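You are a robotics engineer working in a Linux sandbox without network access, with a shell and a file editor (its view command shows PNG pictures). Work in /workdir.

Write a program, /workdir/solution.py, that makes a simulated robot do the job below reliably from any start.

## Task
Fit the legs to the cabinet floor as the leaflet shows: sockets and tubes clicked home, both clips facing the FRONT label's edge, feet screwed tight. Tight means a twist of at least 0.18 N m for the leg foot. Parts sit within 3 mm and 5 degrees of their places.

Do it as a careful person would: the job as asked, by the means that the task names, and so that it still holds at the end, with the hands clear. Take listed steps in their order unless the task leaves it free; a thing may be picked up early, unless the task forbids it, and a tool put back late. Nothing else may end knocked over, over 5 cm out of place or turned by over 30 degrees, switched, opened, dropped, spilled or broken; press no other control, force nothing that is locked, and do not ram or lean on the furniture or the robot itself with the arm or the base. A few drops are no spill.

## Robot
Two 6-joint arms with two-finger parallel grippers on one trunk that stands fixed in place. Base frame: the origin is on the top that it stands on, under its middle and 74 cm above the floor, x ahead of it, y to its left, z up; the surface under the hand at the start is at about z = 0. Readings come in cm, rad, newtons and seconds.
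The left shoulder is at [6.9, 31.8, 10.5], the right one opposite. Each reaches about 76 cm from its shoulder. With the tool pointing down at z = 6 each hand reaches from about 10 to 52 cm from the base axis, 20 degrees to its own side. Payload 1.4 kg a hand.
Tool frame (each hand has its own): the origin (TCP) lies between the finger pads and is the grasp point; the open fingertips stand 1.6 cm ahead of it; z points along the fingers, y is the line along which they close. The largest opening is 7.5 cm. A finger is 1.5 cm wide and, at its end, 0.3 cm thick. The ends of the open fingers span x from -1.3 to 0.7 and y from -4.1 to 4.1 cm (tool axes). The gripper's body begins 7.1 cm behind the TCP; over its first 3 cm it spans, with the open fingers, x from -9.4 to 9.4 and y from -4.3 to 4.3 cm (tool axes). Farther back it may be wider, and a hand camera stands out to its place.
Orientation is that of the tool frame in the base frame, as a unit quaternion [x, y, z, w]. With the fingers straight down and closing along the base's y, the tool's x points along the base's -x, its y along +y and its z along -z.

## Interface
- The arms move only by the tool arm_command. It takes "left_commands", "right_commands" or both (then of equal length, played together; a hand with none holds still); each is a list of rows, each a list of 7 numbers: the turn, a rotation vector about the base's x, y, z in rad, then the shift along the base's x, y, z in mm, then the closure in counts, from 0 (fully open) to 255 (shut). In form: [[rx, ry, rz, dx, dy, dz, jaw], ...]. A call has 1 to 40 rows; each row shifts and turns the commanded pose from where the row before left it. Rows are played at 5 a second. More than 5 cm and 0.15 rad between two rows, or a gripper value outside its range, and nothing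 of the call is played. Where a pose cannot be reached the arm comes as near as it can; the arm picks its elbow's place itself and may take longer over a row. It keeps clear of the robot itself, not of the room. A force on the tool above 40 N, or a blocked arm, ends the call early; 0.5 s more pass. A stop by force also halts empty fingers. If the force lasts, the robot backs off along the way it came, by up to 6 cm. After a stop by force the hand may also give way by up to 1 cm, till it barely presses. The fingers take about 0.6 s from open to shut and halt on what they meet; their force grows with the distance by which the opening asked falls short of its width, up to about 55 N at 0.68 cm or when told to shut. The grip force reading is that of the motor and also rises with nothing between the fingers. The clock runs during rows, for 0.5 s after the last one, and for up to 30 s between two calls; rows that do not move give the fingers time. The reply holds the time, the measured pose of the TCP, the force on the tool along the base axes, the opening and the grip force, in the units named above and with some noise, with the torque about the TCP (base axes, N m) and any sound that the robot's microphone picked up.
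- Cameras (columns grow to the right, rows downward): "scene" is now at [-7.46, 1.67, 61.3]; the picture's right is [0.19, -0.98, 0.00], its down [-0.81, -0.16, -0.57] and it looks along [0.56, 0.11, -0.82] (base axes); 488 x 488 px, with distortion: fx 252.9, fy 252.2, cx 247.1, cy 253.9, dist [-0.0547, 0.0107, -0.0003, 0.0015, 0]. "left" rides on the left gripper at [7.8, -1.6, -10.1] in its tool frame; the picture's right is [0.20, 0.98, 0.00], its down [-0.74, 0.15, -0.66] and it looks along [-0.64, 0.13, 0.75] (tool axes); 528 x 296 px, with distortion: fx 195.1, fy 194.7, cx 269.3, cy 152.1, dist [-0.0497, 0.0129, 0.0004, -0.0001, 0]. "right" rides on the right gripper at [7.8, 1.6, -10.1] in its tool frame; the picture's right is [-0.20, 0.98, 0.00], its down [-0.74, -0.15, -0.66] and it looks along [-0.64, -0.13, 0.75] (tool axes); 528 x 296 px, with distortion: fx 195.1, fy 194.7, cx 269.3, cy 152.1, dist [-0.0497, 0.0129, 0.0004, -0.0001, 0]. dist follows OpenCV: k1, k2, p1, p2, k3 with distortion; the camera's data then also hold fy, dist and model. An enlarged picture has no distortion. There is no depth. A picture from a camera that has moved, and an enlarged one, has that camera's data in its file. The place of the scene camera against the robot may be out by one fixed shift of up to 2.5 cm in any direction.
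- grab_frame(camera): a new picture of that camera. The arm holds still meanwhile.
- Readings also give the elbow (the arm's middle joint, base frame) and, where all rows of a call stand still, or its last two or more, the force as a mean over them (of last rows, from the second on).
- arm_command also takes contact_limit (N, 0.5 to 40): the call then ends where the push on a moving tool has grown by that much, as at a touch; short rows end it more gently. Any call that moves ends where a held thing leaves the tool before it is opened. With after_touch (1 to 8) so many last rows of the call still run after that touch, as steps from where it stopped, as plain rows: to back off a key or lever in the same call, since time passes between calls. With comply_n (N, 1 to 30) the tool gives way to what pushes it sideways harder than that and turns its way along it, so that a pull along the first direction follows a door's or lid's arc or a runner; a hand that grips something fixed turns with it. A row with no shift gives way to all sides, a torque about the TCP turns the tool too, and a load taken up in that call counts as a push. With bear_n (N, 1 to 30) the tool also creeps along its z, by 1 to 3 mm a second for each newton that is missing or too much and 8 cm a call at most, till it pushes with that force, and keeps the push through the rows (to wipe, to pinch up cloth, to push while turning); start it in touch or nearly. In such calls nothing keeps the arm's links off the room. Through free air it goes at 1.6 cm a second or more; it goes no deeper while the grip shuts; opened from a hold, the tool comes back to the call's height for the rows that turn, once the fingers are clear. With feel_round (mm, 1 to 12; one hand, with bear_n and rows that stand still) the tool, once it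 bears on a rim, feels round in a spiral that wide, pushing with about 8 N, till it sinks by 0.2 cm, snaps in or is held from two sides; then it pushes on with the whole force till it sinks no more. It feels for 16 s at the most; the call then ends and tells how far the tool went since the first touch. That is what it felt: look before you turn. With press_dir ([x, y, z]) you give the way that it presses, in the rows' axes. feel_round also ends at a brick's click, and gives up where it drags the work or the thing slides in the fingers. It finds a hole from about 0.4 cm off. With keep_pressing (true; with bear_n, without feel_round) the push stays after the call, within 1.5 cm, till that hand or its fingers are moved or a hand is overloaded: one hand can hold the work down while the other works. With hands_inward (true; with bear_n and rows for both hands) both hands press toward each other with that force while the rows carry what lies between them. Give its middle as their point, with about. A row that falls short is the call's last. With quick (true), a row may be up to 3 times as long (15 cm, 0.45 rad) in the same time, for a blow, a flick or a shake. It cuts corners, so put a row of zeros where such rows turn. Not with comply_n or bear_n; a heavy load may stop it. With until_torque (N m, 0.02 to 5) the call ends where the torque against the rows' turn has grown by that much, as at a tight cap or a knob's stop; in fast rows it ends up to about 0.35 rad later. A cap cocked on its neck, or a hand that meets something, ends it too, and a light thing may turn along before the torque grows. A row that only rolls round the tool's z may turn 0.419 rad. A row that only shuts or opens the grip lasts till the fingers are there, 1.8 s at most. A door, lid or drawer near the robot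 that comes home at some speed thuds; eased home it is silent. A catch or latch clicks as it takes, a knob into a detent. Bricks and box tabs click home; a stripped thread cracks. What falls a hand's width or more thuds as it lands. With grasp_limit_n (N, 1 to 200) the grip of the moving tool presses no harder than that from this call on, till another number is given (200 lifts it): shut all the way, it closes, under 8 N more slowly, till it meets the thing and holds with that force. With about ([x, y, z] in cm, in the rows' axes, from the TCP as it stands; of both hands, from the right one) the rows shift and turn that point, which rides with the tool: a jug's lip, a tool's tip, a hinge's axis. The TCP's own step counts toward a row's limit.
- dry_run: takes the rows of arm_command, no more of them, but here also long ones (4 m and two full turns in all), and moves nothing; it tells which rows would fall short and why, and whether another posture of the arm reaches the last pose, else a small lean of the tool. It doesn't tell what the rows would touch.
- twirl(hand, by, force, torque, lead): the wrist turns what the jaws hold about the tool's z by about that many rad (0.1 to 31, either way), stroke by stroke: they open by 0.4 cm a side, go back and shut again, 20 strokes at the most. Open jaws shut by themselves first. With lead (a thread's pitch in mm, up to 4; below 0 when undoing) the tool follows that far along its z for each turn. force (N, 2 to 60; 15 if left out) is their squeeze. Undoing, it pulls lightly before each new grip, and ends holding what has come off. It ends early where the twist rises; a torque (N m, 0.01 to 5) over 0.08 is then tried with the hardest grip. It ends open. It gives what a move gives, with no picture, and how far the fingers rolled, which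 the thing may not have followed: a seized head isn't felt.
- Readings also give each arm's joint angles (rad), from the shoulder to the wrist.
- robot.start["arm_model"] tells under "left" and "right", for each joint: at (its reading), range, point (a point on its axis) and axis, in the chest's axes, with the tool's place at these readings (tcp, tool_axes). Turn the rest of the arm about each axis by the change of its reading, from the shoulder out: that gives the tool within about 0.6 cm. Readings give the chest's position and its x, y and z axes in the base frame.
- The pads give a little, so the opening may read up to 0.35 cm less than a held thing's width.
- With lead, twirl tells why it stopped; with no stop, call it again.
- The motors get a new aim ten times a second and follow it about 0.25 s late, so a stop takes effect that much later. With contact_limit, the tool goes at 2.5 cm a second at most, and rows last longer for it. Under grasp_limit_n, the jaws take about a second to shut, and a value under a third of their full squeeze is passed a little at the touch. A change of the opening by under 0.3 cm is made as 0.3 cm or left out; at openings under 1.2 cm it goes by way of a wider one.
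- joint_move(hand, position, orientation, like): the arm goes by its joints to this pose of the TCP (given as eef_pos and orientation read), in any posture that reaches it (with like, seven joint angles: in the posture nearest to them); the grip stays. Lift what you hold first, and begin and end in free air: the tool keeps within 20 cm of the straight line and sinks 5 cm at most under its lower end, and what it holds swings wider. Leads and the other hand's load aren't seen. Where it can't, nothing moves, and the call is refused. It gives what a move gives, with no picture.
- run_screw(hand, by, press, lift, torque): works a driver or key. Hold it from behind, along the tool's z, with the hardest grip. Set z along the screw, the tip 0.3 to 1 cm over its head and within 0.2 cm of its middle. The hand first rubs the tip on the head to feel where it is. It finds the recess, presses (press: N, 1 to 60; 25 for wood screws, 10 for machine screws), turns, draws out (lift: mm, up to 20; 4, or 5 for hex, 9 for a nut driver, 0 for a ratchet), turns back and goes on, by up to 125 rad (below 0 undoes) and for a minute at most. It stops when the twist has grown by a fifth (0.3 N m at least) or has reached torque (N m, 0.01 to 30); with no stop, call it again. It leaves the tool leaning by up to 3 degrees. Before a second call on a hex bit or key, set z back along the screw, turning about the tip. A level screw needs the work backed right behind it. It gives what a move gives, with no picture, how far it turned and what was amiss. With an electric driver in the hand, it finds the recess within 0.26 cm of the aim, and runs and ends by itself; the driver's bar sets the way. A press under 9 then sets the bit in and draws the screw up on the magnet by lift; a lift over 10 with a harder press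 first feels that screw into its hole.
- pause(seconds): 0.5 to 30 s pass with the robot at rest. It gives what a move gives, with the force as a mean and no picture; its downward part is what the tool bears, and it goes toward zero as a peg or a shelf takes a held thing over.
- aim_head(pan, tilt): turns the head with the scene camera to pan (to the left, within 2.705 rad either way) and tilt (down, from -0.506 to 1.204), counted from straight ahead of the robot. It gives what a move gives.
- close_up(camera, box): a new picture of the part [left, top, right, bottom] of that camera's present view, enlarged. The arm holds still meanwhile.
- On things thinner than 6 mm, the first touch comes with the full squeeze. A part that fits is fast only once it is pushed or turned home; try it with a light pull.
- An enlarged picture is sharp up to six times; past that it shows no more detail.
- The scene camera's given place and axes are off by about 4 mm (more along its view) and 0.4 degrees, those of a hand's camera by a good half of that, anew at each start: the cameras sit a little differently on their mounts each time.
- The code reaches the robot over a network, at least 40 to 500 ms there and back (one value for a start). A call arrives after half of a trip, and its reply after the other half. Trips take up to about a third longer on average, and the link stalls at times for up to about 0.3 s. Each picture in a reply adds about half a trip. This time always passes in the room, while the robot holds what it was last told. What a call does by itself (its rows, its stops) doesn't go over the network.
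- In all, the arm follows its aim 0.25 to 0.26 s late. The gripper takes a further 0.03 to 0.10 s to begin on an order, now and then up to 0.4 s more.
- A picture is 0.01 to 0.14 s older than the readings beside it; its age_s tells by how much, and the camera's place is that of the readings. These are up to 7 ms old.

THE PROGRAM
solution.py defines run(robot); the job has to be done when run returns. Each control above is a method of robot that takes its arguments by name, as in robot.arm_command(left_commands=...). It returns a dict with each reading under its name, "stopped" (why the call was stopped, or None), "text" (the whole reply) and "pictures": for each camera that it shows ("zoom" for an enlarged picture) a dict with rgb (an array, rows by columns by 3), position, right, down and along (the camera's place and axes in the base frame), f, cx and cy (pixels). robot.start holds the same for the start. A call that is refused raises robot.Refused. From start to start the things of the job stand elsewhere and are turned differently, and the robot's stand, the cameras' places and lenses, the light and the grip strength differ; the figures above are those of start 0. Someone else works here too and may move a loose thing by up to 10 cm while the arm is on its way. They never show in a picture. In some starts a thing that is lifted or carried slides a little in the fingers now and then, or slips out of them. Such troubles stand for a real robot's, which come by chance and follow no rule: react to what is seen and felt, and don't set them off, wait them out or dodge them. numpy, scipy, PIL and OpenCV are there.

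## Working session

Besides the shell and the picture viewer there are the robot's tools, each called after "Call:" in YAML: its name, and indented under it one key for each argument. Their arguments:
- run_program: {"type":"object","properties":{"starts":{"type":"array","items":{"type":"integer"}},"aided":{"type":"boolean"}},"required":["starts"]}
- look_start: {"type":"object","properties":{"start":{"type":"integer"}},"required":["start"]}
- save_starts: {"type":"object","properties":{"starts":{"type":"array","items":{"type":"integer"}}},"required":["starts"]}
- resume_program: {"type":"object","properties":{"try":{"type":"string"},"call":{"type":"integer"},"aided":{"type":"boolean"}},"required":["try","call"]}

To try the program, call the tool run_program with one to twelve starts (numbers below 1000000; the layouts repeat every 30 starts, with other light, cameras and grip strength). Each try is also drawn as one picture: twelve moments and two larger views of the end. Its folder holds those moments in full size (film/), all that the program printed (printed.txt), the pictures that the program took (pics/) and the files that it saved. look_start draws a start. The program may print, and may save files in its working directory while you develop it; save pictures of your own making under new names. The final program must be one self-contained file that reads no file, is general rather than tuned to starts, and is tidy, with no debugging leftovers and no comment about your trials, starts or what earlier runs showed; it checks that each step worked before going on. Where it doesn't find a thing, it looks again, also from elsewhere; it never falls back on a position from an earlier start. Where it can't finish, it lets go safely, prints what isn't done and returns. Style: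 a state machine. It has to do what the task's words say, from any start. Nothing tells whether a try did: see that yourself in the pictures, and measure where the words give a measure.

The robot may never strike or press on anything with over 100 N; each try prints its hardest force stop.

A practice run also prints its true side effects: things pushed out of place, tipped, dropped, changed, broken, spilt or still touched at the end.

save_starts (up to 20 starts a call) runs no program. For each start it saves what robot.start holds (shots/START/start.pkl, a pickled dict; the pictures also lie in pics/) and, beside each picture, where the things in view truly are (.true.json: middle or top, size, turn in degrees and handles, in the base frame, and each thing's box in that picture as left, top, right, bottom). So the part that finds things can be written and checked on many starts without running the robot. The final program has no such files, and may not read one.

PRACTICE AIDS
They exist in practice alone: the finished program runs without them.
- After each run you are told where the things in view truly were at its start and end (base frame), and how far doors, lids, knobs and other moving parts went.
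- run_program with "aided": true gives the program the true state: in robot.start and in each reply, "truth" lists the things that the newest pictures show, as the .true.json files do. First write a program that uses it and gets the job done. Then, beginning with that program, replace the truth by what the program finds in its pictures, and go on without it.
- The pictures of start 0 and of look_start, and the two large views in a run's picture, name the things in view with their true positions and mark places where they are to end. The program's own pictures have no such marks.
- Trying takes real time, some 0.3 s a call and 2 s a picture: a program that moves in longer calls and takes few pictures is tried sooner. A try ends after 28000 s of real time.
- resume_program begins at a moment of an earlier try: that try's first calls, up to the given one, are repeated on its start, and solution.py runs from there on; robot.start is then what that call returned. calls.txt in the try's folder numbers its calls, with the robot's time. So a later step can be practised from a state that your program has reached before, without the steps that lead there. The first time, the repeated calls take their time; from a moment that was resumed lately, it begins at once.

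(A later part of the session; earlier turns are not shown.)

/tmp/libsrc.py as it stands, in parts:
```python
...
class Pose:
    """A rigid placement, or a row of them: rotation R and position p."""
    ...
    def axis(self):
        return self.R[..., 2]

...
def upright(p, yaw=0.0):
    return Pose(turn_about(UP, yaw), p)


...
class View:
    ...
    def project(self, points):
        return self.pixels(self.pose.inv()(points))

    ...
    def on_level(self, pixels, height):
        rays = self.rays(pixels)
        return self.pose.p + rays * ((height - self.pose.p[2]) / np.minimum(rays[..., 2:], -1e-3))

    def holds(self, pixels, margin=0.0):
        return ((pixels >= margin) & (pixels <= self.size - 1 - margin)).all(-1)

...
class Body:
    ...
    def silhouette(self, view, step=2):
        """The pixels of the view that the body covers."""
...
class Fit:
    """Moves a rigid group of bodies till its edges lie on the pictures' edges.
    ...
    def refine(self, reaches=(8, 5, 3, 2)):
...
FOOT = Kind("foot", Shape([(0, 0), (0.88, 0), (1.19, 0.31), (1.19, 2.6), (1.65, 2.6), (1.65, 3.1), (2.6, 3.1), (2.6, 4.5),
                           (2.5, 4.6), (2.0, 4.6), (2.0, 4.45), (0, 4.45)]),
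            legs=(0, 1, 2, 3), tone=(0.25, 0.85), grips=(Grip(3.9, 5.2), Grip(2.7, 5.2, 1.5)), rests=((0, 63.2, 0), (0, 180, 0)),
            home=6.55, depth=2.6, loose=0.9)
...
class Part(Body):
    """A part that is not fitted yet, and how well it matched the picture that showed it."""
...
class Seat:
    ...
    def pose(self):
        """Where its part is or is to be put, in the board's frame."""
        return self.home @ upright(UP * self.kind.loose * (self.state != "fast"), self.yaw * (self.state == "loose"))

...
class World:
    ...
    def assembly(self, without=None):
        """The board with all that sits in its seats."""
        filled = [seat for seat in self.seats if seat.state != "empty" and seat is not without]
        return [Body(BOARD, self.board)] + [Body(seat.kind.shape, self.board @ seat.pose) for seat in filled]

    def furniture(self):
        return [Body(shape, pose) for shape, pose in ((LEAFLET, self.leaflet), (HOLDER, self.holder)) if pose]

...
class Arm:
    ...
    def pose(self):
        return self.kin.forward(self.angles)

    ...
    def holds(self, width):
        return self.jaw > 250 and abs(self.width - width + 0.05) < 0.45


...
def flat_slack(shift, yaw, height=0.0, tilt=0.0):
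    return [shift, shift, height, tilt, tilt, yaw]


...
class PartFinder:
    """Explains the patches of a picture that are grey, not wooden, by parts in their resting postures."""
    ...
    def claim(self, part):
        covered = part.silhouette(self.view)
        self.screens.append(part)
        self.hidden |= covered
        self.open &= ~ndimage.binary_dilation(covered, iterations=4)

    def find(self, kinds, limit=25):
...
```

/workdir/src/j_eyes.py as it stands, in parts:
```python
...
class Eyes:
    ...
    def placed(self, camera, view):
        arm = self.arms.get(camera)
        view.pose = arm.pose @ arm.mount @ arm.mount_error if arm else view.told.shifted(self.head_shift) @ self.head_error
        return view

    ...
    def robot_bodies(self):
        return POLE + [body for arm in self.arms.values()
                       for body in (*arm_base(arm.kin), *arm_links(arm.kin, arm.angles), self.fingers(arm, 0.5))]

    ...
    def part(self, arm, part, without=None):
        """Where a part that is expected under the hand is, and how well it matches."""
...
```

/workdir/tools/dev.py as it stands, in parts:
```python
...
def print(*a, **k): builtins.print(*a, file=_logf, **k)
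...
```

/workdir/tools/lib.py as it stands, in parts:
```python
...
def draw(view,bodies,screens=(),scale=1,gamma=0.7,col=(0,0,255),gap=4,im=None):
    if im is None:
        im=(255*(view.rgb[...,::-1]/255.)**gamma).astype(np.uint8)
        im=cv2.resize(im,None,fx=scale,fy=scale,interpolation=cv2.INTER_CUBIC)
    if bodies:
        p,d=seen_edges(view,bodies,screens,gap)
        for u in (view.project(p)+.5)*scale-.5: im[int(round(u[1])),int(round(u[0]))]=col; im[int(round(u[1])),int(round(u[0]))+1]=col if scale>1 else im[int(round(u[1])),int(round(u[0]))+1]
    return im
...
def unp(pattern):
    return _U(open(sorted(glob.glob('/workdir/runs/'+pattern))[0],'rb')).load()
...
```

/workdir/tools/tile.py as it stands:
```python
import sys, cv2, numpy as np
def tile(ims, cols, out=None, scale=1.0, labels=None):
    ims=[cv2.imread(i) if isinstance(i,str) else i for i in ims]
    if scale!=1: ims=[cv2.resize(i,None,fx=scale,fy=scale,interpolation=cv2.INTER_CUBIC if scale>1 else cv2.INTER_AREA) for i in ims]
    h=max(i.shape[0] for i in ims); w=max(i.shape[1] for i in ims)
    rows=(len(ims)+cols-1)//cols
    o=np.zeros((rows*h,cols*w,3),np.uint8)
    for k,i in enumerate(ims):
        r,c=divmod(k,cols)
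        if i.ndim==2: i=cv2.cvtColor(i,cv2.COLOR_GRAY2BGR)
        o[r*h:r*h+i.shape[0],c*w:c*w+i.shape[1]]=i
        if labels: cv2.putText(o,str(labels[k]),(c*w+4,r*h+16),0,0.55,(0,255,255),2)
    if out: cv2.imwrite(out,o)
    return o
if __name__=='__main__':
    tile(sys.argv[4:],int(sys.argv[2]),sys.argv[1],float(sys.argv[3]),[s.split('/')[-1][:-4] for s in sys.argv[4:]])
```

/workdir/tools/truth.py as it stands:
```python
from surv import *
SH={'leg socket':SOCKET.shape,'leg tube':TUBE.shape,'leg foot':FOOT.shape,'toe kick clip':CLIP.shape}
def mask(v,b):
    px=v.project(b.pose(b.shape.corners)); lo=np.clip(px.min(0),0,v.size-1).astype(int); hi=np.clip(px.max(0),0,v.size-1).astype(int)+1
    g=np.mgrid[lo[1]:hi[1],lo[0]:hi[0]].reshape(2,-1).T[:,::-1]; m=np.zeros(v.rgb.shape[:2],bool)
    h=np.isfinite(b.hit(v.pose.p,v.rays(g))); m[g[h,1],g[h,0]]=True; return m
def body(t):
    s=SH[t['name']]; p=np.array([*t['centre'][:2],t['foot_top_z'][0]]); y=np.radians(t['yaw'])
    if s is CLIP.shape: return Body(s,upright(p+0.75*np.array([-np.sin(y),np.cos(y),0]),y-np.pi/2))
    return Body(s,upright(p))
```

```bash
cd /workdir && cat runs/029_start1/log.txt | cut -c1-220 | head -150; cat tools/lib.py tools/tfind.py tools/sub.py tools/show.py
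```

```text
[381] t=644 SCREW the back left foot
     site m0.67 n1253 [-3.5  2.3  2.7  0.4  0.  -0.1] (1) f001 o0.85/159
     seated m0.76 n366 [ 0.  -0.3  8.5 -0.3 -0.2  0. ] (3) f002
     grip F[0.9, 0.2, 0.4] M[-0.01, -0.04, 0.02] w5.25
      ~ 388 662.9 arm_command stopped in row 22 (right hand): the torque grew by the amount asked; the commanded pose is now the measured one stopped in row 22 (right hand): the torque grew by the amount asked; the comma
     bear (3.0,) [ 2.5 -3.4  0.5 -1.3 -0.2  5.5] F[1.7, 1.3, 2.0] M[0.36, -0.26, -0.14] w5.25
     grip F[-0.2, -0.1, 0.2] M[0.23, -0.24, 0.0] w5.25
     exert (10.0, 0.7) [ 1.1 -0.8 -2.   0.1  0.  -2.9] F[2.4, 0.2, 12.1] M[0.06, 0.05, 0.15] w5.25
     exert (10.0, 0.7) [-0.3 -0.3  0.3  0.1 -0.  -2.3] F[3.6, 3.0, 13.6] M[-0.07, 0.04, 0.12] w5.25
     exert (10.0, 0.7) [-0.3 -0.2 -0.  -0.  -0.  -2.4] F[1.0, 1.5, 12.1] M[-0.05, 0.08, 0.09] w5.25
     exert (10.0, 0.7) [-0.2  0.2 -0.   0.1 -0.  -2.1] F[1.9, 1.3, 12.2] M[-0.08, 0.13, 0.14] w5.25
      ~ 395 674.2 arm_command None right hand out of reach, approached as far as the arm can: row 1 (row 1: the arm can't take that pose from this posture; short by 0.0 cm and 0.087 rad)
     site m0.72 n1030 [ 1.6 -3.7  3.3  0.1 -0.1 -0.2] (1) f003 o0.86/228
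Setback: the back left foot is not tight yet
[398] t=676 RECOVER 
[400] t=682 SURVEY 
[426] t=710 TAKE_STOCK 
     board [ 30.96 -19.02   2.  ] -0.006 leaflet [ 48.77 -20.56   0.  ] holder [ 33.34 -58.36   2.2 ]
      [('foot', 16.9, -63.7, 0, 0.64), ('foot', 37.2, -73.3, 0, 0.63)] cpu 10.3
[426] t=710 SCREW the back left foot
     site m0.66 n1247 [-4.6  4.5  2.6  0.4 -0.1  0.2] (1) f004 o0.83/153
     seated m0.77 n364 [-0.1 -0.3  6.9 -0.4 -0.3  0. ] (3) f005
     grip F[3.3, 0.7, 2.8] M[0.09, -0.18, 0.04] w5.25
     bear (3.0,) [ 3.4 -6.6 -0.6 -1.5 -0.9  0. ] F[-6.0, -5.4, 0.8] M[-0.16, 0.2, 0.09] w5.25
     grip F[0.3, -0.5, 1.1] M[-0.03, 0.05, -0.05] w5.19
     bear (3.0,) [ 3.5 -6.3  1.2 -1.7 -1.1  0.3] F[-5.0, -6.2, -0.4] M[-0.26, 0.2, 0.11] w5.19
     grip F[-6.9, -6.1, -0.3] M[-0.01, -0.02, -0.01] w5.22
     bear (3.0,) [ 3.4 -6.   0.9 -1.9 -1.1  0. ] F[-2.0, -3.1, 1.5] M[-0.21, 0.21, 0.12] w5.2
     grip F[-2.3, -4.1, -0.1] M[-0.03, 0.04, -0.05] w5.25
     bear (3.0,) [ 3.5 -6.3 -0.7 -1.9 -0.8  0. ] F[-4.8, -6.9, -0.1] M[-0.04, 0.01, 0.09] w5.25
     grip F[-3.8, -4.4, -0.2] M[0.07, -0.12, -0.07] w5.25
     bear (3.0,) [ 4.4 -6.3  1.1 -2.1 -1.4  0.2] F[-3.5, -6.6, 0.5] M[-0.17, 0.28, 0.1] w5.27
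     grip F[-0.8, -1.3, 1.5] M[-0.01, 0.02, -0.13] w5.24
      ~ 455 821.6 arm_command stopped in row 15 (right hand): the torque grew by the amount asked; the commanded pose is now the measured one stopped in row 15 (right hand): the torque grew by the amount asked; the comma
     bear (3.0,) [ 6.2 -1.8  0.2 -1.7 -1.4 62.8] F[1.5, 1.0, 2.0] M[0.17, 0.12, -0.37] w5.24
     grip F[-0.2, -0.5, -0.6] M[0.07, -0.04, -0.08] w5.22
     exert (10.0, 0.7) [ 1.  -2.2 -1.3 -0.1  0.1 -1.3] F[-3.1, -2.9, 7.2] M[0.18, 0.07, 0.41] w5.22
     exert (10.0, 0.7) [ 0.  -0.  -0.   0.1  0.  -1. ] F[-1.9, -1.5, 7.6] M[0.1, 0.1, 0.44] w5.22
     site m0.78 n722 [ 3.6 -0.8  1.7  0.   0.1 -0.4] (1) f006 o0.97/195
     seated m0.74 n352 [ 0.1 -0.1  0.   0.   0.3  0. ] (3) f007
[464] t=831 SEARCH 
     board [ 30.96 -19.02   2.  ] -0.006 leaflet [ 48.77 -20.56   0.  ] holder [ 33.34 -58.36   2.2 ]
      [('foot', 16.9, -63.7, 0, 0.64), ('foot', 37.2, -73.3, 0, 0.63)] cpu 2.6
[466] t=839 SEARCH 
     board [ 30.96 -19.02   2.  ] -0.006 leaflet [ 48.77 -20.56   0.  ] holder [ 33.34 -58.36   2.2 ]
      [('foot', 16.9, -63.7, 0, 0.64), ('foot', 37.2, -73.3, 0, 0.63)] cpu 0.7
[468] t=848 SEARCH 
     board [ 30.96 -19.02   2.  ] -0.006 leaflet [ 48.77 -20.56   0.  ] holder [ 33.34 -58.36   2.2 ]
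      [('foot', 16.9, -63.7, 0, 0.64), ('foot', 37.2, -73.3, 0, 0.63)] cpu 2.4
[470] t=856 SEARCH 
     board [ 30.96 -19.02   2.  ] -0.006 leaflet [ 48.77 -20.56   0.  ] holder [ 33.34 -58.36   2.2 ]
      [('foot', 16.9, -63.7, 0, 0.64), ('foot', 37.2, -73.3, 0, 0.63)] cpu 2.2
[472] t=863 PICK right the front left foot at [ 37.2 -73.3   2.3] tilt 0 grasp 28 w5.2 tool 28 stand None
     part m0.70 n296 [ 3.6 -6.3  2.4 -0.4  0.1 -0. ] (1) f008
     settle [-2.8  0.7  0.5  0.4  0.2 -0.4]
     settle [ 0.4  1.3 -0.2 -0.1  0.2  0.3]
     grip F[-0.2, -0.8, 4.7] M[0.19, -0.02, -0.01] w5.24
[478] t=877 CARRY 
[479] t=883 ALIGN 
     held m0.73 n365 [-2.4  0.1 -3.3  0.7 -0.4 -0.4] (1) f009
     site m0.70 n1456 [-0.2  2.   2.9  0.1  0.1 -0. ] (1) f010 o0.91/218
[483] t=887 INSERT true off [-2. -3. 52.] thought [-0.7  0.2 34. ] yaw 115.0
     enter True [ 1.2  0.2 11.6 -0.6  0.3 -0.1] F[0.4, 0.9, 1.8] M[-0.04, 0.03, -0.05] w5.24
     exert (0.0,) [-0.6  0.7  0.3 -0.  -0.1  0.2] F[-0.1, 0.1, -0.3] M[0.02, 0.0, -0.01] w5.24
[491] t=899 SCREW the front left foot
     site m0.76 n730 [-6.  -2.   0.8  0.5  0.1 -0. ] (1) f011 o0.93/249
     seated m0.75 n370 [-0.2 -0.2  8.8  0.  -0.5 -0. ] (3) f012
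     grip F[3.7, 4.5, 2.3] M[-0.12, 0.03, 0.03] w5.2
     bear (3.0,) [ 2.5  0.7 -2.6  0.2 -0.1  0.3] F[4.2, 0.4, 3.3] M[0.1, -0.22, 0.11] w5.2
     grip F[1.2, 4.3, 2.3] M[0.01, 0.12, -0.06] w5.24
     bear (3.0,) [ 3.5 -1.2 -2.1  0.1 -0.4  0.2] F[4.2, 0.7, 4.3] M[-0.04, -0.21, 0.11] w5.24
     grip F[1.5, 5.8, 2.9] M[-0.04, 0.06, -0.05] w5.27
     bear (3.0,) [ 3.4 -0.8 -1.9  0.3 -0.4  0.1] F[4.7, 1.3, 5.4] M[-0.06, -0.12, 0.08] w5.27
     grip F[0.1, 3.8, 1.6] M[-0.01, 0.02, -0.05] w5.2
     bear (3.0,) [ 3.4 -0.9 -2.3  0.2 -0.6  0.5] F[4.9, 2.0, 4.4] M[-0.01, -0.18, 0.13] w5.2
     grip F[0.3, 5.0, 2.0] M[-0.04, -0.02, -0.06] w5.24
      ~ 514 1002.9 arm_command stopped in row 19 (right hand): the torque grew by the amount asked; the commanded pose is now the measured one stopped in row 19 (right hand): the torque grew by the amount asked; the comm
     bear (3.0,) [  4.5   1.7   0.6  -0.1  -2.1 116. ] F[-0.2, 1.1, 0.3] M[-0.01, 0.0, -0.16] w5.25
     grip F[-0.1, 0.2, 0.3] M[-0.07, 0.04, -0.06] w5.25
     exert (10.0, 0.7) [ 0.4 -0.2 -1.6 -0.1  0.1 -0.8] F[0.8, 0.4, 9.3] M[-0.12, 0.08, 0.44] w5.25
     site m0.72 n805 [-0.1  0.4  0.4 -0.1 -0.  -0.2] (1) f013 o0.92/266
     seated m0.70 n355 [-0.5  0.1  0.1  0.  -0.1 -0. ] (3) f014
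[522] t=1010 PICK right the back right foot at [ 16.9 -63.7   2.3] tilt 0 grasp 10 w5.2 tool 10 stand None
     part m0.73 n305 [-0.7 -6.2  0.3 -0.1  0.2 -0. ] (1) f015
     settle [-0.2  0.5 -2.1  0.2  0.3  0.2]
     settle [-0.8 -0.3 -0.5  0.  -0.  -0. ]
     grip F[0.7, -1.2, 3.2] M[0.07, 0.01, -0.07] w5.22
[529] t=1028 CARRY 
[530] t=1032 ALIGN 
     held m0.72 n352 [-0.1 -0.  -1.6 -0.  -0.1  0. ] (1) f016
     site m0.75 n825 [ 2.4 -0.7  1.4 -0.3  0.1  0.1] (1) f017 o0.97/150
[534] t=1037 INSERT true off [-3.  1. 53.] thought [ 0.8 -0.6 34. ] yaw -134.0
     enter True [-0.  -1.2 15.7 -0.1  0.1 -0.1] F[6.2, 0.0, 1.4] M[-0.03, 0.07, -0.07] w5.22
     bear (2.0,) [-0.8  0.7  0.8  0.1  0.1  0.1] F[6.2, -1.1, 4.2] M[0.14, 0.09, -0.01] w5.22
     exert (0.0,) [ 0.4 -0.9 -0.  -0.1 -0.1 -0.1] F[-0.6, 0.6, -0.8] M[0.06, -0.04, 0.01] w5.2
[543] t=1050 SCREW the back right foot
     site m0.68 n1346 [-4.1  3.8  1.2  0.4 -0.2 -0.1] (1) f018 o0.84/254
     seated m0.72 n368 [-0.2 -0.2  7.8 -0.1 -0.3  0. ] (3) f019
     grip F[5.6, -2.1, 1.8] M[0.06, -0.05, 0.06] w5.27
      ~ 550 1064.6 arm_command stopped in row 4 (right hand): the torque grew by the amount asked; the commanded pose is now the measured one stopped in row 4 (right hand): the torque grew by the amount asked; the comman
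     bear (3.0,) [   0.8   -1.5    1.    -0.1    1.4 -125.7] F[3.9, -0.1, 2.6] M[0.26, -0.41, -0.1] w5.25
     grip F[-1.4, -1.4, 1.1] M[0.05, -0.36, 0.11] w5.25
     exert (10.0, 0.7) [-1.7 -0.4 -1.3  0.4 -0.  -3. ] F[-1.1, 0.7, 6.9] M[-0.09, 0.07, 0.1] w5.25
     exert (10.0, 0.7) [-0.1 -0.6 -0.   0.1 -0.3 -1.8] F[1.8, 0.8, 10.3] M[-0.32, 0.82, 0.13] w5.25
     exert (10.0, 0.7) [ 0.2 -0.2  0.   0.  -0.3 -1.4] F[1.5, 1.8, 8.1] M[-0.39, 1.19, 0.12] w5.25
     exert (10.0, 0.7) [-0.2  0.2 -0.1  0.1 -0.1 -0.9] F[2.0, 2.4, 10.0] M[-0.42, 1.36, 0.13] w5.25
     site m0.68 n1382 [-4.4  2.   0.6  0.3 -0.2 -0.3] (1) f020 o0.84/287
Setback: the back right foot is not tight yet
[560] t=1077 RECOVER 
END t=1082 setbacks 3 cpu 32
import glob,os
_src=''.join(open(f).read() for f in sorted(glob.glob('/workdir/src/[a-y]_*.py')))
open('/tmp/libsrc.py','w').write(_src)
exec(compile(_src,'/tmp/libsrc.py','exec'))
import pickle,json,sys,time
np.set_printoptions(precision=3,suppress=True,linewidth=170)
from tile import tile
def readpose(e,h): return Pose(Rotation.from_quat(e['read'][h+'_orientation']).as_matrix(),e['read'][h+'_eef_pos'])
def draw(view,bodies,screens=(),scale=1,gamma=0.7,col=(0,0,255),gap=4,im=None):
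    if im is None:
        im=(255*(view.rgb[...,::-1]/255.)**gamma).astype(np.uint8)
        im=cv2.resize(im,None,fx=scale,fy=scale,interpolation=cv2.INTER_CUBIC)
    if bodies:
        p,d=seen_edges(view,bodies,screens,gap)
        for u in (view.project(p)+.5)*scale-.5: im[int(round(u[1])),int(round(u[0]))]=col; im[int(round(u[1])),int(round(u[0]))+1]=col if scale>1 else im[int(round(u[1])),int(round(u[0]))+1]
    return im
def kins():
    d=pickle.load(open('/workdir/shots/1/start.pkl','rb'))
    return {h:Kinematics(d['arm_model'][h],[0,0,10.5]) for h in HANDS}
def perr(A,B):
    "A relative to B in world axes: mm, deg"
    return np.r_[(A.p-B.p)*10,np.degrees(rotvec(A.R@B.R.T))]
_G=globals()
class _U(pickle.Unpickler):
    def find_class(s,m,n): return _G[n] if n in _G and not m.startswith(('numpy','builtins')) else super().find_class(m,n)
    def persistent_load(s,n): return None if n=='robot' else eval(n,_G)
def unp(pattern):
    return _U(open(sorted(glob.glob('/workdir/runs/'+pattern))[0],'rb')).load()
def crop(view,bodies,screens=(),size=700,r=None,dots=True,gamma=0.6):
    b=bodies[0]; c=view.project(b.middle); r=r or b.shape.radius*view.scale_at(b.middle)*1.05; k=size/2/r
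    M=np.array([[k,0,size/2-k*c[0]],[0,k,size/2-k*c[1]]])
    im=cv2.warpAffine((255*(view.rgb[...,::-1]/255.)**gamma).astype(np.uint8),M,(size,size),flags=cv2.INTER_CUBIC)
    if dots:
        p,d=seen_edges(view,bodies,screens,5)
        for u in view.project(p)@M[:,:2].T+M[:,2]: cv2.circle(im,(int(round(u[0])),int(round(u[1]))),1,(0,0,255),-1)
    return im
from truth import *
K=kins(); NM={'leg socket':SOCKET,'leg tube':TUBE,'leg foot':FOOT,'toe kick clip':CLIP}
def judge(parts,T):
    out=[]
    for p in parts:
        t=min([t for t in T if t['name'] in NM],key=lambda t:np.linalg.norm(p.middle-t['centre'])); d=np.linalg.norm(p.middle-t['centre']); tilt=np.degrees(np.arccos(np.clip(p.pose.axis[2],-1,1)))
        ok=NM[t['name']] is p.kind and d<1.6 and abs(tilt-t['tilt'])<10
        if ok and p.kind is CLIP: ok=abs(wrap(p.pose.yaw-np.radians(t['yaw']-90)))<.15
        if ok: t['seen']=max(t.get('seen',0),p.score)
        out.append('%s%s %.2f/%.1f'%('' if ok else '**',p.kind.name[0],p.score,d)+('' if ok else ' %s tilt %d'%(p.middle.round(),tilt)))
    return ', '.join(out)+' missed '+str([(t['name'],t['centre'],t['tilt']) for t in T if t['name'] in NM and 'seen' not in t])
if __name__=='__main__':
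  for s in [int(a) for a in sys.argv[1:]] or (0,2,3,10,12,15,17,18):
    V,T,board,f=load(s); W=World(); t0=time.time()
    wides=[v for t,v,e in V if t=='wide']; W.board=board
    W.holder=find_holder(wides); W.leaflet=find_leaflet(V[1][1],board); e=V[-1][2]
    robot=POLE[:2]+[b for h in HANDS for b in arm_base(K[h])+arm_links(K[h],K[h].from_reading(e['read'][h+'_joint angles']))]+[Body(gripper_shape(7.5,.5),readpose(e,h)) for h in HANDS]
    spots=[np.array([x,board.p[1]+dy,2]) for dy in (-20,20,-56,56) for x in (14,48)]
    t0=time.time(); parts=find_parts(list(zip(spots,[v for t,v,e in V if t=='tile'])),W,W.assembly()+W.furniture()+robot)
    print(s,'%.0fs'%(time.time()-t0),judge(parts,T),flush=True)
def sub(f,a,b,n=1):
    f='/workdir/src/'+f; s=open(f).read(); assert s.count(a)>=1,(f,a)
    assert n==0 or s.count(a)==1,('many',f,a)
    open(f,'w').write(s.replace(a,b))
"show.py RUN scale cols name... : tile overlay pictures (prefix match) of a run into view/a.png"
import sys,glob
sys.path.insert(0,'/workdir/tools')
from tile import tile
run=glob.glob('/workdir/runs/'+sys.argv[1]+'*')[0]
fs=[]
for n in sys.argv[4:]:
    fs+=sorted(glob.glob(run+'/'+n+'*.png'))
tile(fs,int(sys.argv[3]),'/workdir/view/a.png',float(sys.argv[2]),[f.split('/')[-1][:-4] for f in fs])
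```

```bash
cd /workdir/tools && cat > _a.py <<'E'
from lib import *
name,job=unp('029_start1/stock0426.pkl')
W=job.world
tiles=[(s,job.eyes.placed('scene',v)) for s,v in job.tiles]
print([s for s,v in tiles])
ims=[]
P=Part(FOOT,upright([8.7,-44.2,0]))
for s,v in tiles:
    if v.holds(v.project(P.middle),10):
        im=draw(v,[P]+job.robot_in_survey,[]); ims.append(im); print(s, v.size)
cv2.imwrite('/workdir/view/a.png',np.hstack(ims))
E
python3 _a.py
```

```text
[array([15.   , 22.833,  2.   ]), array([48.   , 22.833,  2.   ]), array([15.   , -7.167,  2.   ]), array([48.   , -7.167,  2.   ]), array([ 15.   , -37.167,   2.   ]), array([ 48.   , -37.167,   2.   ]), array([ 15.   , -67.167,   2.   ]), array([ 48.   , -67.167,   2.   ])]Traceback (most recent call last):
  File "/workdir/tools/_a.py", line 10, in <module>
    im=draw(v,[P]+job.robot_in_survey,[]); ims.append(im); print(s, v.size)
  File "/workdir/tools/lib.py", line 14, in draw
    p,d=seen_edges(view,bodies,screens,gap)
        ~~~~~~~~~~^^^^^^^^^^^^^^^^^^^^^^^^^
  File "/tmp/libsrc.py", line 452, in seen_edges
    p, d = body.shape.edges(body.pose.inv()(eye), min(spacing, 0.8))
           ~~~~~~~~~~~~~~~~^^^^^^^^^^^^^^^^^^^^^^^^^^^^^^^^^^^^^^^^^
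  File "/tmp/libsrc.py", line 389, in edges
    points, directions, lifted = np.vstack(points), np.vstack(directions), np.vstack(lifted) - eye
                                 ~~~~~~~~~^^^^^^^^
    return _nx.concatenate(arrs, 0, dtype=dtype, casting=casting)
           ~~~~~~~~~~~~~~~^^^^^^^^^^^^^^^^^^^^^^^^^^^^^^^^^^^^^^^
ValueError: need at least one array to concatenate
```

View /workdir/view/a.png

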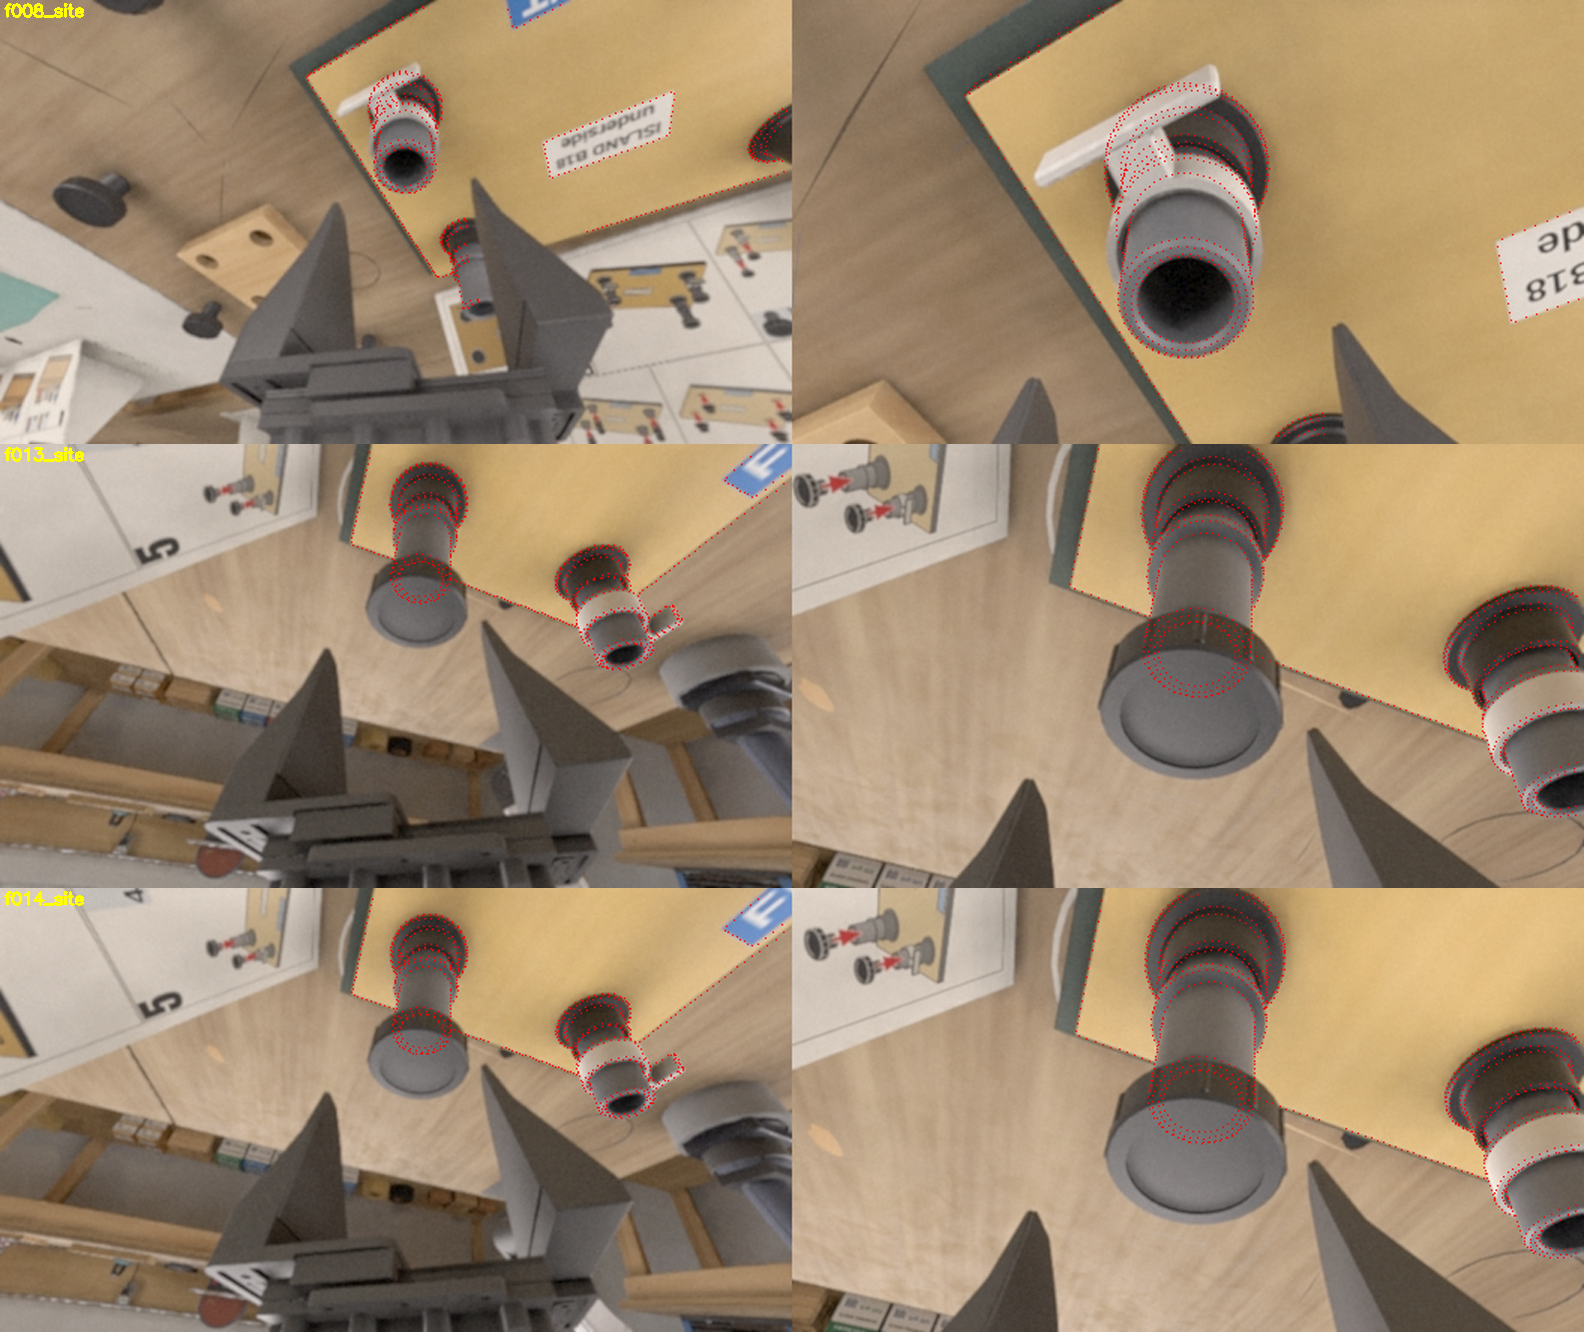

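```bash
cd /workdir/tools && cat > _a.py <<'E'
from lib import *
name,job=unp('029_start1/stock0426.pkl')
W=job.world
tiles=[(s,job.eyes.placed('scene',v)) for s,v in job.tiles]
ims=[]
P=Part(FOOT,upright([8.7,-44.2,0]))
for s,v in tiles:
    if v.holds(v.project(P.middle),10):
        im=draw(v,[P],[]); 
        m=np.zeros(v.size[::-1],bool)
        for b in job.robot_in_survey: m|=b.silhouette(v,2)
        e=m^ndimage.binary_erosion(m); im[e]=(0,255,0)
        ims.append(im); print(s, v.size)
cv2.imwrite('/workdir/view/a.png',cv2.resize(np.hstack(ims),None,fx=1.5,fy=1.5))
E
python3 _a.py
```

```text
[ 15.    -37.167   2.   ] [488 488]
[ 15.    -67.167   2.   ] [488 488]
```

View /workdir/view/a.png

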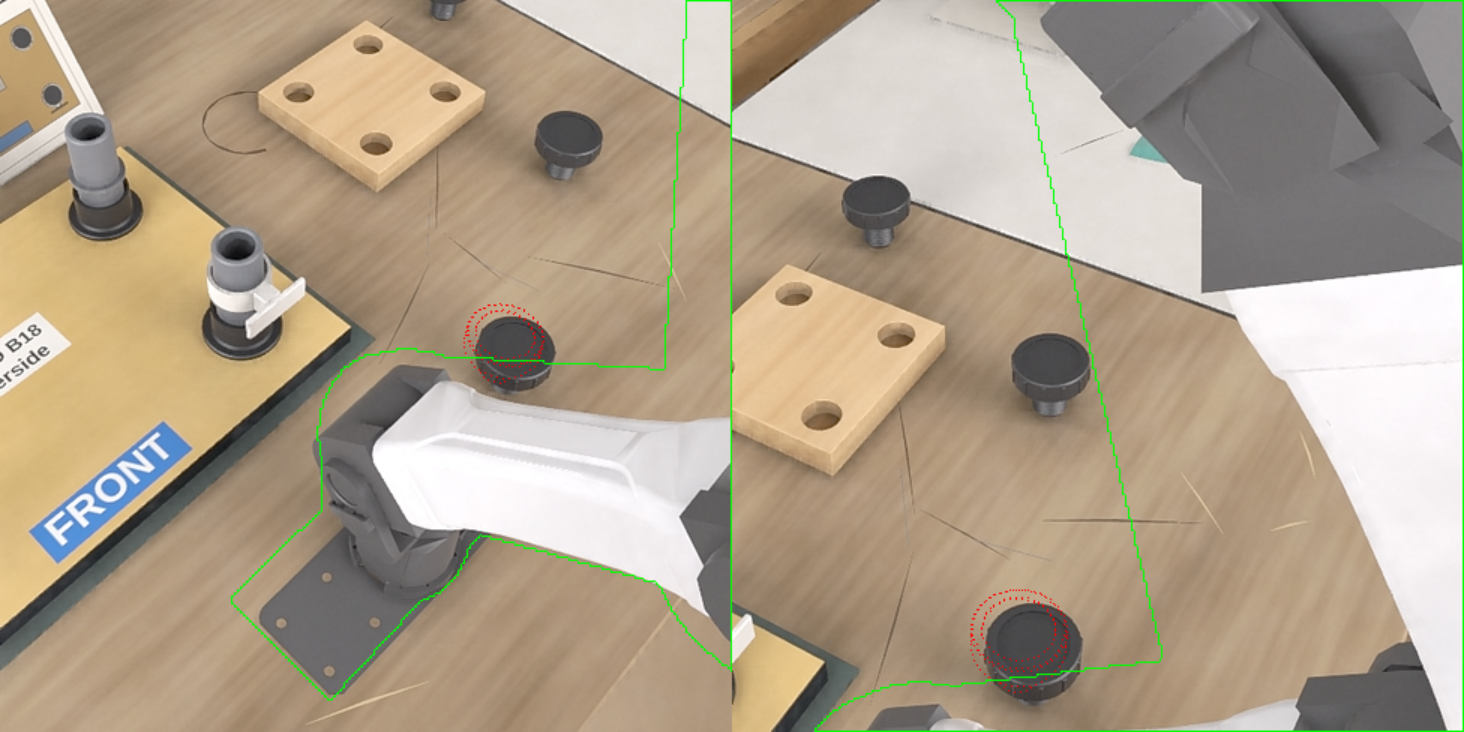

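```bash
cd /workdir && sed -n '/^ *46[0-9]\|^ *47[0-2]/p' runs/029_start1/calls.txt | cut -c1-150 | head -20; ls runs/029_start1/pics | tr '\n' ' '
```

```text
460 828.7 s arm_command
461 830.8 s arm_command
462 831.2 s grab_frame
463 831.7 s close_up
464 833.0 s close_up
465 839.4 s arm_command
466 839.9 s grab_frame
467 848.0 s arm_command
468 848.5 s grab_frame
469 856.3 s arm_command
470 856.7 s grab_frame
471 862.7 s arm_command
472 863.1 s grab_frame
439_right.json 439_right.png 440_zoom.json 440_zoom.png 441_zoom.json 441_zoom.png 454_right.json 454_right.png 455_zoom.json 455_zoom.png 467_scene.json 467_scene.png 468_zoom.json 468_zoom.png 470_scene.json 470_scene.png 471_zoom.json 471_zoom.png 472_zoom.json 472_zoom.png 474_scene.json 474_scene.png 475_zoom.json 475_zoom.png 476_zoom.json 476_zoom.png 478_scene.json 478_scene.png 479_zoom.json 479_zoom.png 480_zoom.json 480_zoom.png 482_scene.json 482_scene.png 483_zoom.json 483_zoom.png 484_zoom.json 484_zoom.png 488_right.json 488_right.png 489_zoom.json 489_zoom.png 490_zoom.json 490_zoom.png 522_right.json 522_right.png 523_zoom.json 523_zoom.png 524_zoom.json 524_zoom.png 527_right.json 527_right.png 529_right.json 529_right.png 531_right.json 531_right.png 533_right.json 533_right.png 535_zoom.json 535_zoom.png 542_zoom.json 542_zoom.png 543_right.json 543_right.png 544_zoom.json 544_zoom.png 555_right.json 555_right.png 556_zoom.json 556_zoom.png 557_zoom.json 557_zoom.png 584_right.json 584_right.png 585_zoom.json 585_zoom.png 586_zoom.json 586_zoom.png 588_zoom.json 588_zoom.png 595_zoom.json 595_zoom.png 596_right.json 596_right.png 597_zoom.json 597_zoom.png 610_right.json 610_right.png 611_zoom.json 611_zoom.png 612_zoom.json 612_zoom.png 624_right.json 624_right.png 625_zoom.json 625_zoom.png 
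```

```bash
cd /workdir && python3 tools/show.py 029 1.4 2 527_right 529_right 531_right 533_right
```

```text
Traceback (most recent call last):
  File "/workdir/tools/show.py", line 9, in <module>
    tile(fs,int(sys.argv[3]),'/workdir/view/a.png',float(sys.argv[2]),[f.split('/')[-1][:-4] for f in fs])
    ~~~~^^^^^^^^^^^^^^^^^^^^^^^^^^^^^^^^^^^^^^^^^^^^^^^^^^^^^^^^^^^^^^^^^^^^^^^^^^^^^^^^^^^^^^^^^^^^^^^^^^
  File "/workdir/tools/tile.py", line 5, in tile
    h=max(i.shape[0] for i in ims); w=max(i.shape[1] for i in ims)
ValueError: max() iterable argument is empty
```

View /workdir/view/a.png

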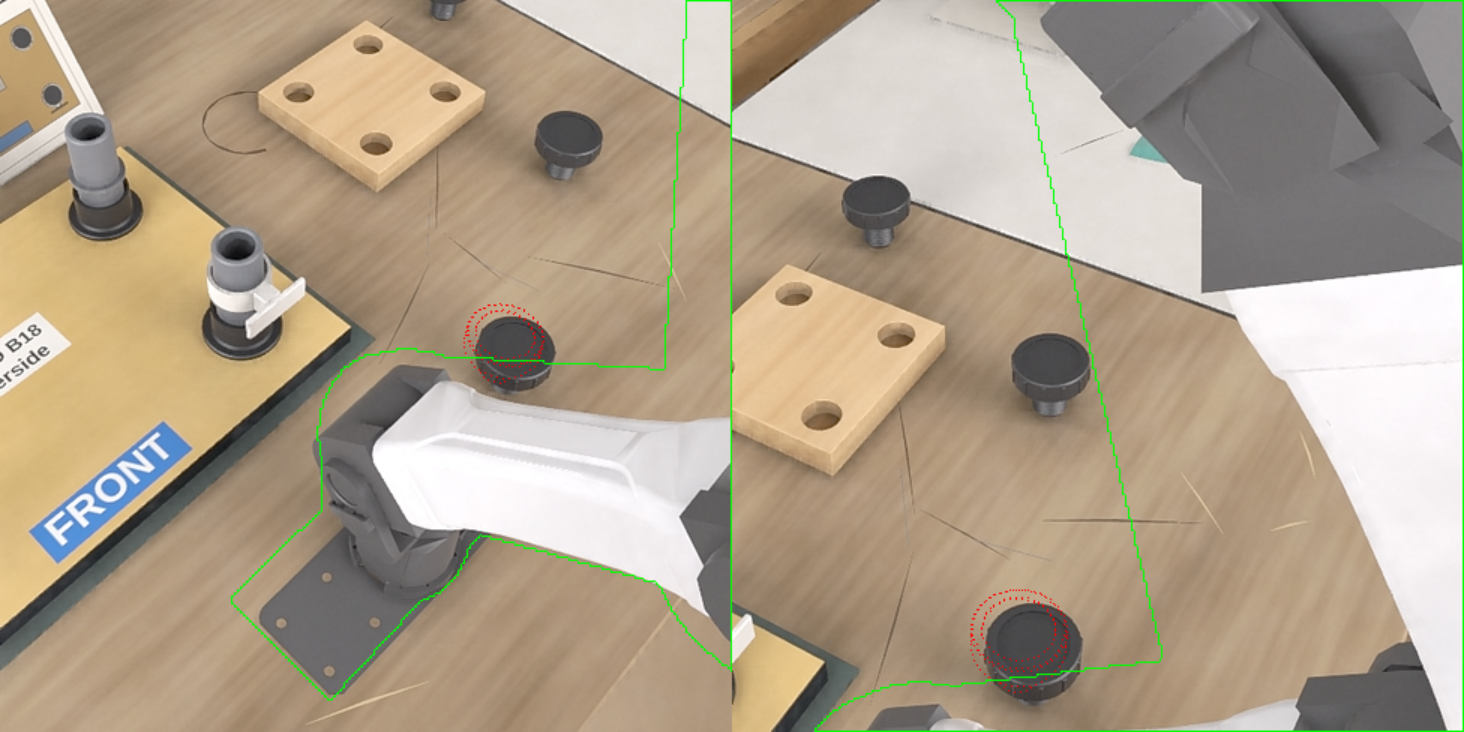

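```bash
cd /workdir && python3 tools/show.py 029 1.4 2 pics/527_right pics/529_right pics/531_right pics/533_right
```

```text
(no output)
```

View /workdir/view/a.png

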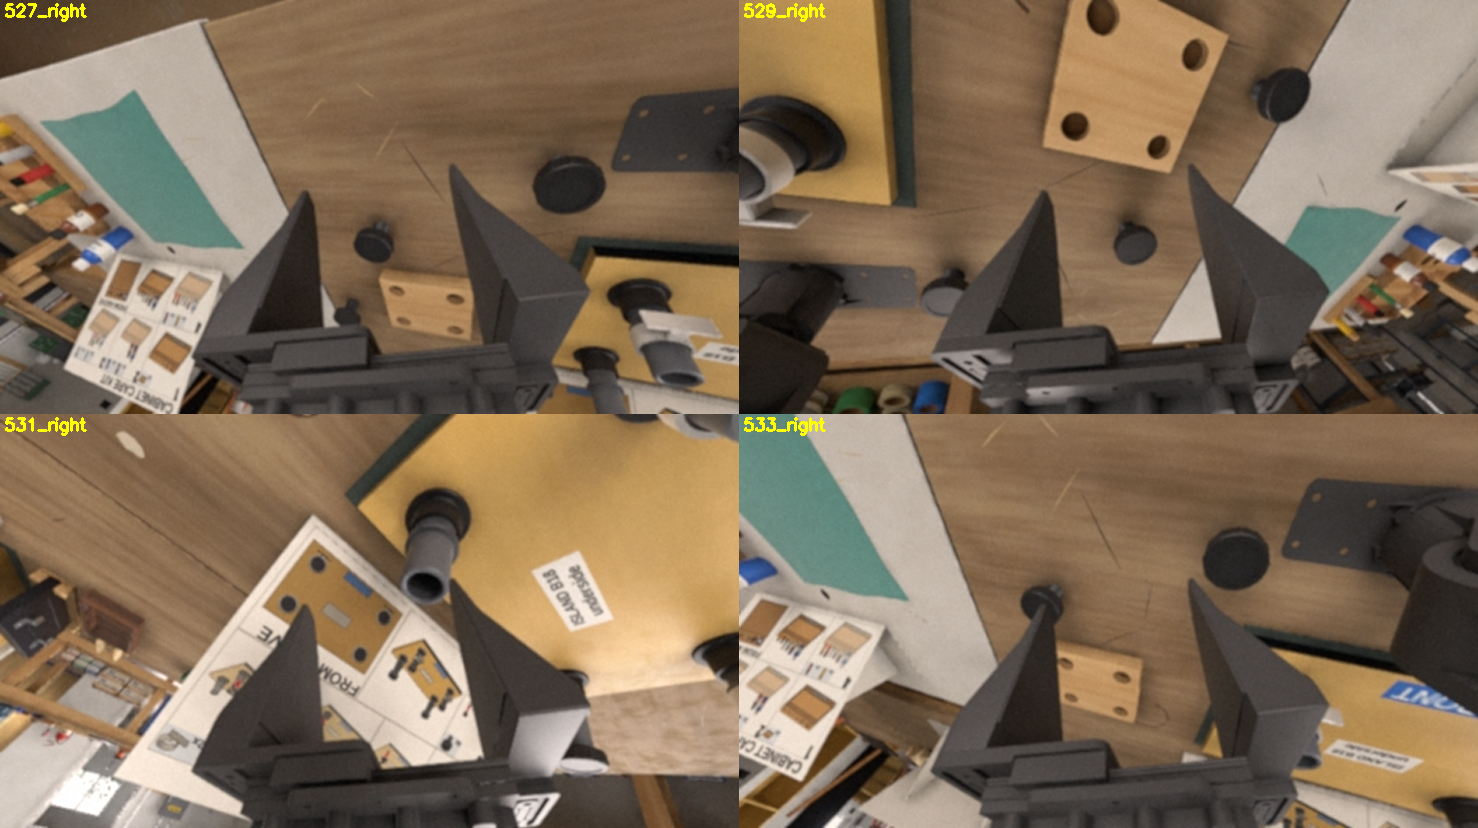

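```bash
cd /workdir/tools && cat > _a.py <<'E'
from lib import *
ims=[]
_pol=PartFinder.polish
def pol(self,part):
    _pol(self,part); f=Fit([self.view],[part],Pose(None,part.middle),flat_slack(1.5,.2,.25),self.screens).refine((2,)); print('   pol',part.kind.name,part.middle,part.pose.axis[2].round(2),round(float(part.score),2),round(f.match,2),f.count)
PartFinder.polish=pol
_ex=PartFinder.explain
def ex(self,seed,kinds):
    print('seed',seed,self.view.on_level(seed,3), self.tone[seed[1],seed[0]]); return _ex(self,seed,kinds)
PartFinder.explain=ex
for n in (466,472):
    name,job=unp('029_start1/s0%d.pkl'%n)
    W=job.world; arm=job.arms['right']; view=job.eyes.wide['right']; cam=view.pose
    f=PartFinder(view,W,W.assembly()+W.furniture()+job.eyes.robot_bodies(),cam.p+32*cam.axis)
    for p in W.parts: f.claim(p)
    im=f.view.rgb[...,::-1].copy(); im[f.hidden]//=2; im[f.open,2]=255; ims.append(im)
    print(f.view.size,f.view.wood,[(p.kind.name,p.middle,p.score) for p in f.find([FOOT],10)])
cv2.imwrite('/workdir/view/a.png',np.hstack(ims))
E
python3 _a.py
```

```text
seed [534 172] [  7.941 -43.992   3.   ] 0.40909362
   pol foot [  7.615 -44.428   2.256] 1.0 0.41 0.46 111
   pol foot [  9.551 -43.766   1.976] 0.45 0.4 0.4 120
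   pol foot [  9.531 -43.953   1.957] 0.45 0.41 0.41 120
   pol foot [  8.555 -44.107   1.98 ] 0.45 0.2 0.22 96
   pol foot [  9.249 -43.582   2.307] -1.0 0.26 0.27 116
seed [515 171] [  7.841 -45.61    3.   ] 0.38460067
   pol foot [  7.609 -44.43    2.261] 1.0 0.4 0.46 111
   pol foot [  9.531 -43.938   1.967] 0.45 0.41 0.41 121
   pol foot [  9.548 -43.76    1.972] 0.45 0.4 0.41 119
   pol foot [  8.485 -44.071   1.979] 0.45 0.18 0.23 94
   pol foot [  9.3   -43.688   2.288] -1.0 0.25 0.26 115
seed [552 170] [  7.708 -42.581   3.   ] 0.38630813
   pol foot [  7.615 -44.43    2.258] 1.0 0.41 0.45 111
   pol foot [  9.504 -43.568   1.963] 0.45 0.42 0.42 111
   pol foot [  9.398 -43.345   1.974] 0.45 0.4 0.41 109
   pol foot [  7.989 -43.815   2.003] 0.45 0.21 0.25 108
   pol foot [  9.253 -43.561   2.299] -1.0 0.26 0.27 116
seed [535 190] [ 10.049 -43.484   3.   ] 0.41501647
   pol foot [  7.609 -44.433   2.261] 1.0 0.41 0.46 111
   pol foot [  9.548 -43.769   1.978] 0.45 0.4 0.41 120
   pol foot [  9.527 -43.94    1.969] 0.45 0.41 0.41 121
   pol foot [  8.684 -44.492   1.965] 0.45 0.21 0.26 88
   pol foot [  9.3   -43.688   2.288] -1.0 0.25 0.26 115
seed [531 154] [  6.004 -44.612   3.   ] 0.6048578
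   pol foot [  7.615 -44.429   2.257] 1.0 0.41 0.45 111
   pol foot [  9.423 -43.423   1.985] 0.45 0.4 0.41 108
   pol foot [  9.305 -43.087   1.916] 0.45 0.37 0.38 111
   pol foot [  9.253 -43.564   2.304] -1.0 0.26 0.26 116
[693 388] [  0.514   0.062 108.429] []
seed [470 131] [  7.547 -43.924   3.   ] 0.4002536
   pol foot [  7.856 -44.379   2.234] 1.0 0.38 0.48 87
   pol foot [  9.584 -43.788   1.945] 0.45 0.38 0.44 97
   pol foot [  9.522 -43.654   1.978] 0.45 0.37 0.45 95
   pol foot [  8.634 -44.498   1.967] 0.45 0.0 0.23 44
   pol foot [  9.078 -43.603   2.303] -1.0 0.27 0.28 100
seed [452 127] [  7.41  -45.565   3.   ] 0.37619752
   pol foot [  7.857 -44.379   2.231] 1.0 0.38 0.48 87
   pol foot [  9.584 -43.787   1.945] 0.45 0.38 0.43 97
   pol foot [  9.619 -43.953   1.942] 0.45 0.37 0.4 99
   pol foot [  8.617 -45.68    1.963] 0.45 0.0 0.24 39
   pol foot [  9.084 -43.611   2.3  ] -1.0 0.27 0.29 100
seed [480 146] [  8.866 -42.644   3.   ] 0.39145136
   pol foot [  7.856 -44.376   2.23 ] 1.0 0.38 0.48 87
   pol foot [  9.584 -43.789   1.945] 0.45 0.38 0.43 97
   pol foot [  9.522 -43.654   1.978] 0.45 0.37 0.45 95
   pol foot [  8.628 -44.464   1.963] 0.45 0.0 0.23 45
   pol foot [  9.081 -43.608   2.3  ] -1.0 0.27 0.29 100
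seed [481 120] [  6.393 -43.312   3.   ] 0.37656173
   pol foot [  7.854 -44.381   2.238] 1.0 0.38 0.48 87
   pol foot [  9.528 -43.655   1.975] 0.45 0.37 0.46 95
   pol foot [  9.587 -43.789   1.942] 0.45 0.38 0.43 97
   pol foot [  8.787 -44.797   1.954] 0.45 0.0 0.21 40
   pol foot [  9.078 -43.613   2.302] -1.0 0.27 0.29 100
seed [140 173] [ 22.952 -94.935   3.   ] 1.5135887
[693 388] [  0.513   0.062 112.919] []
```

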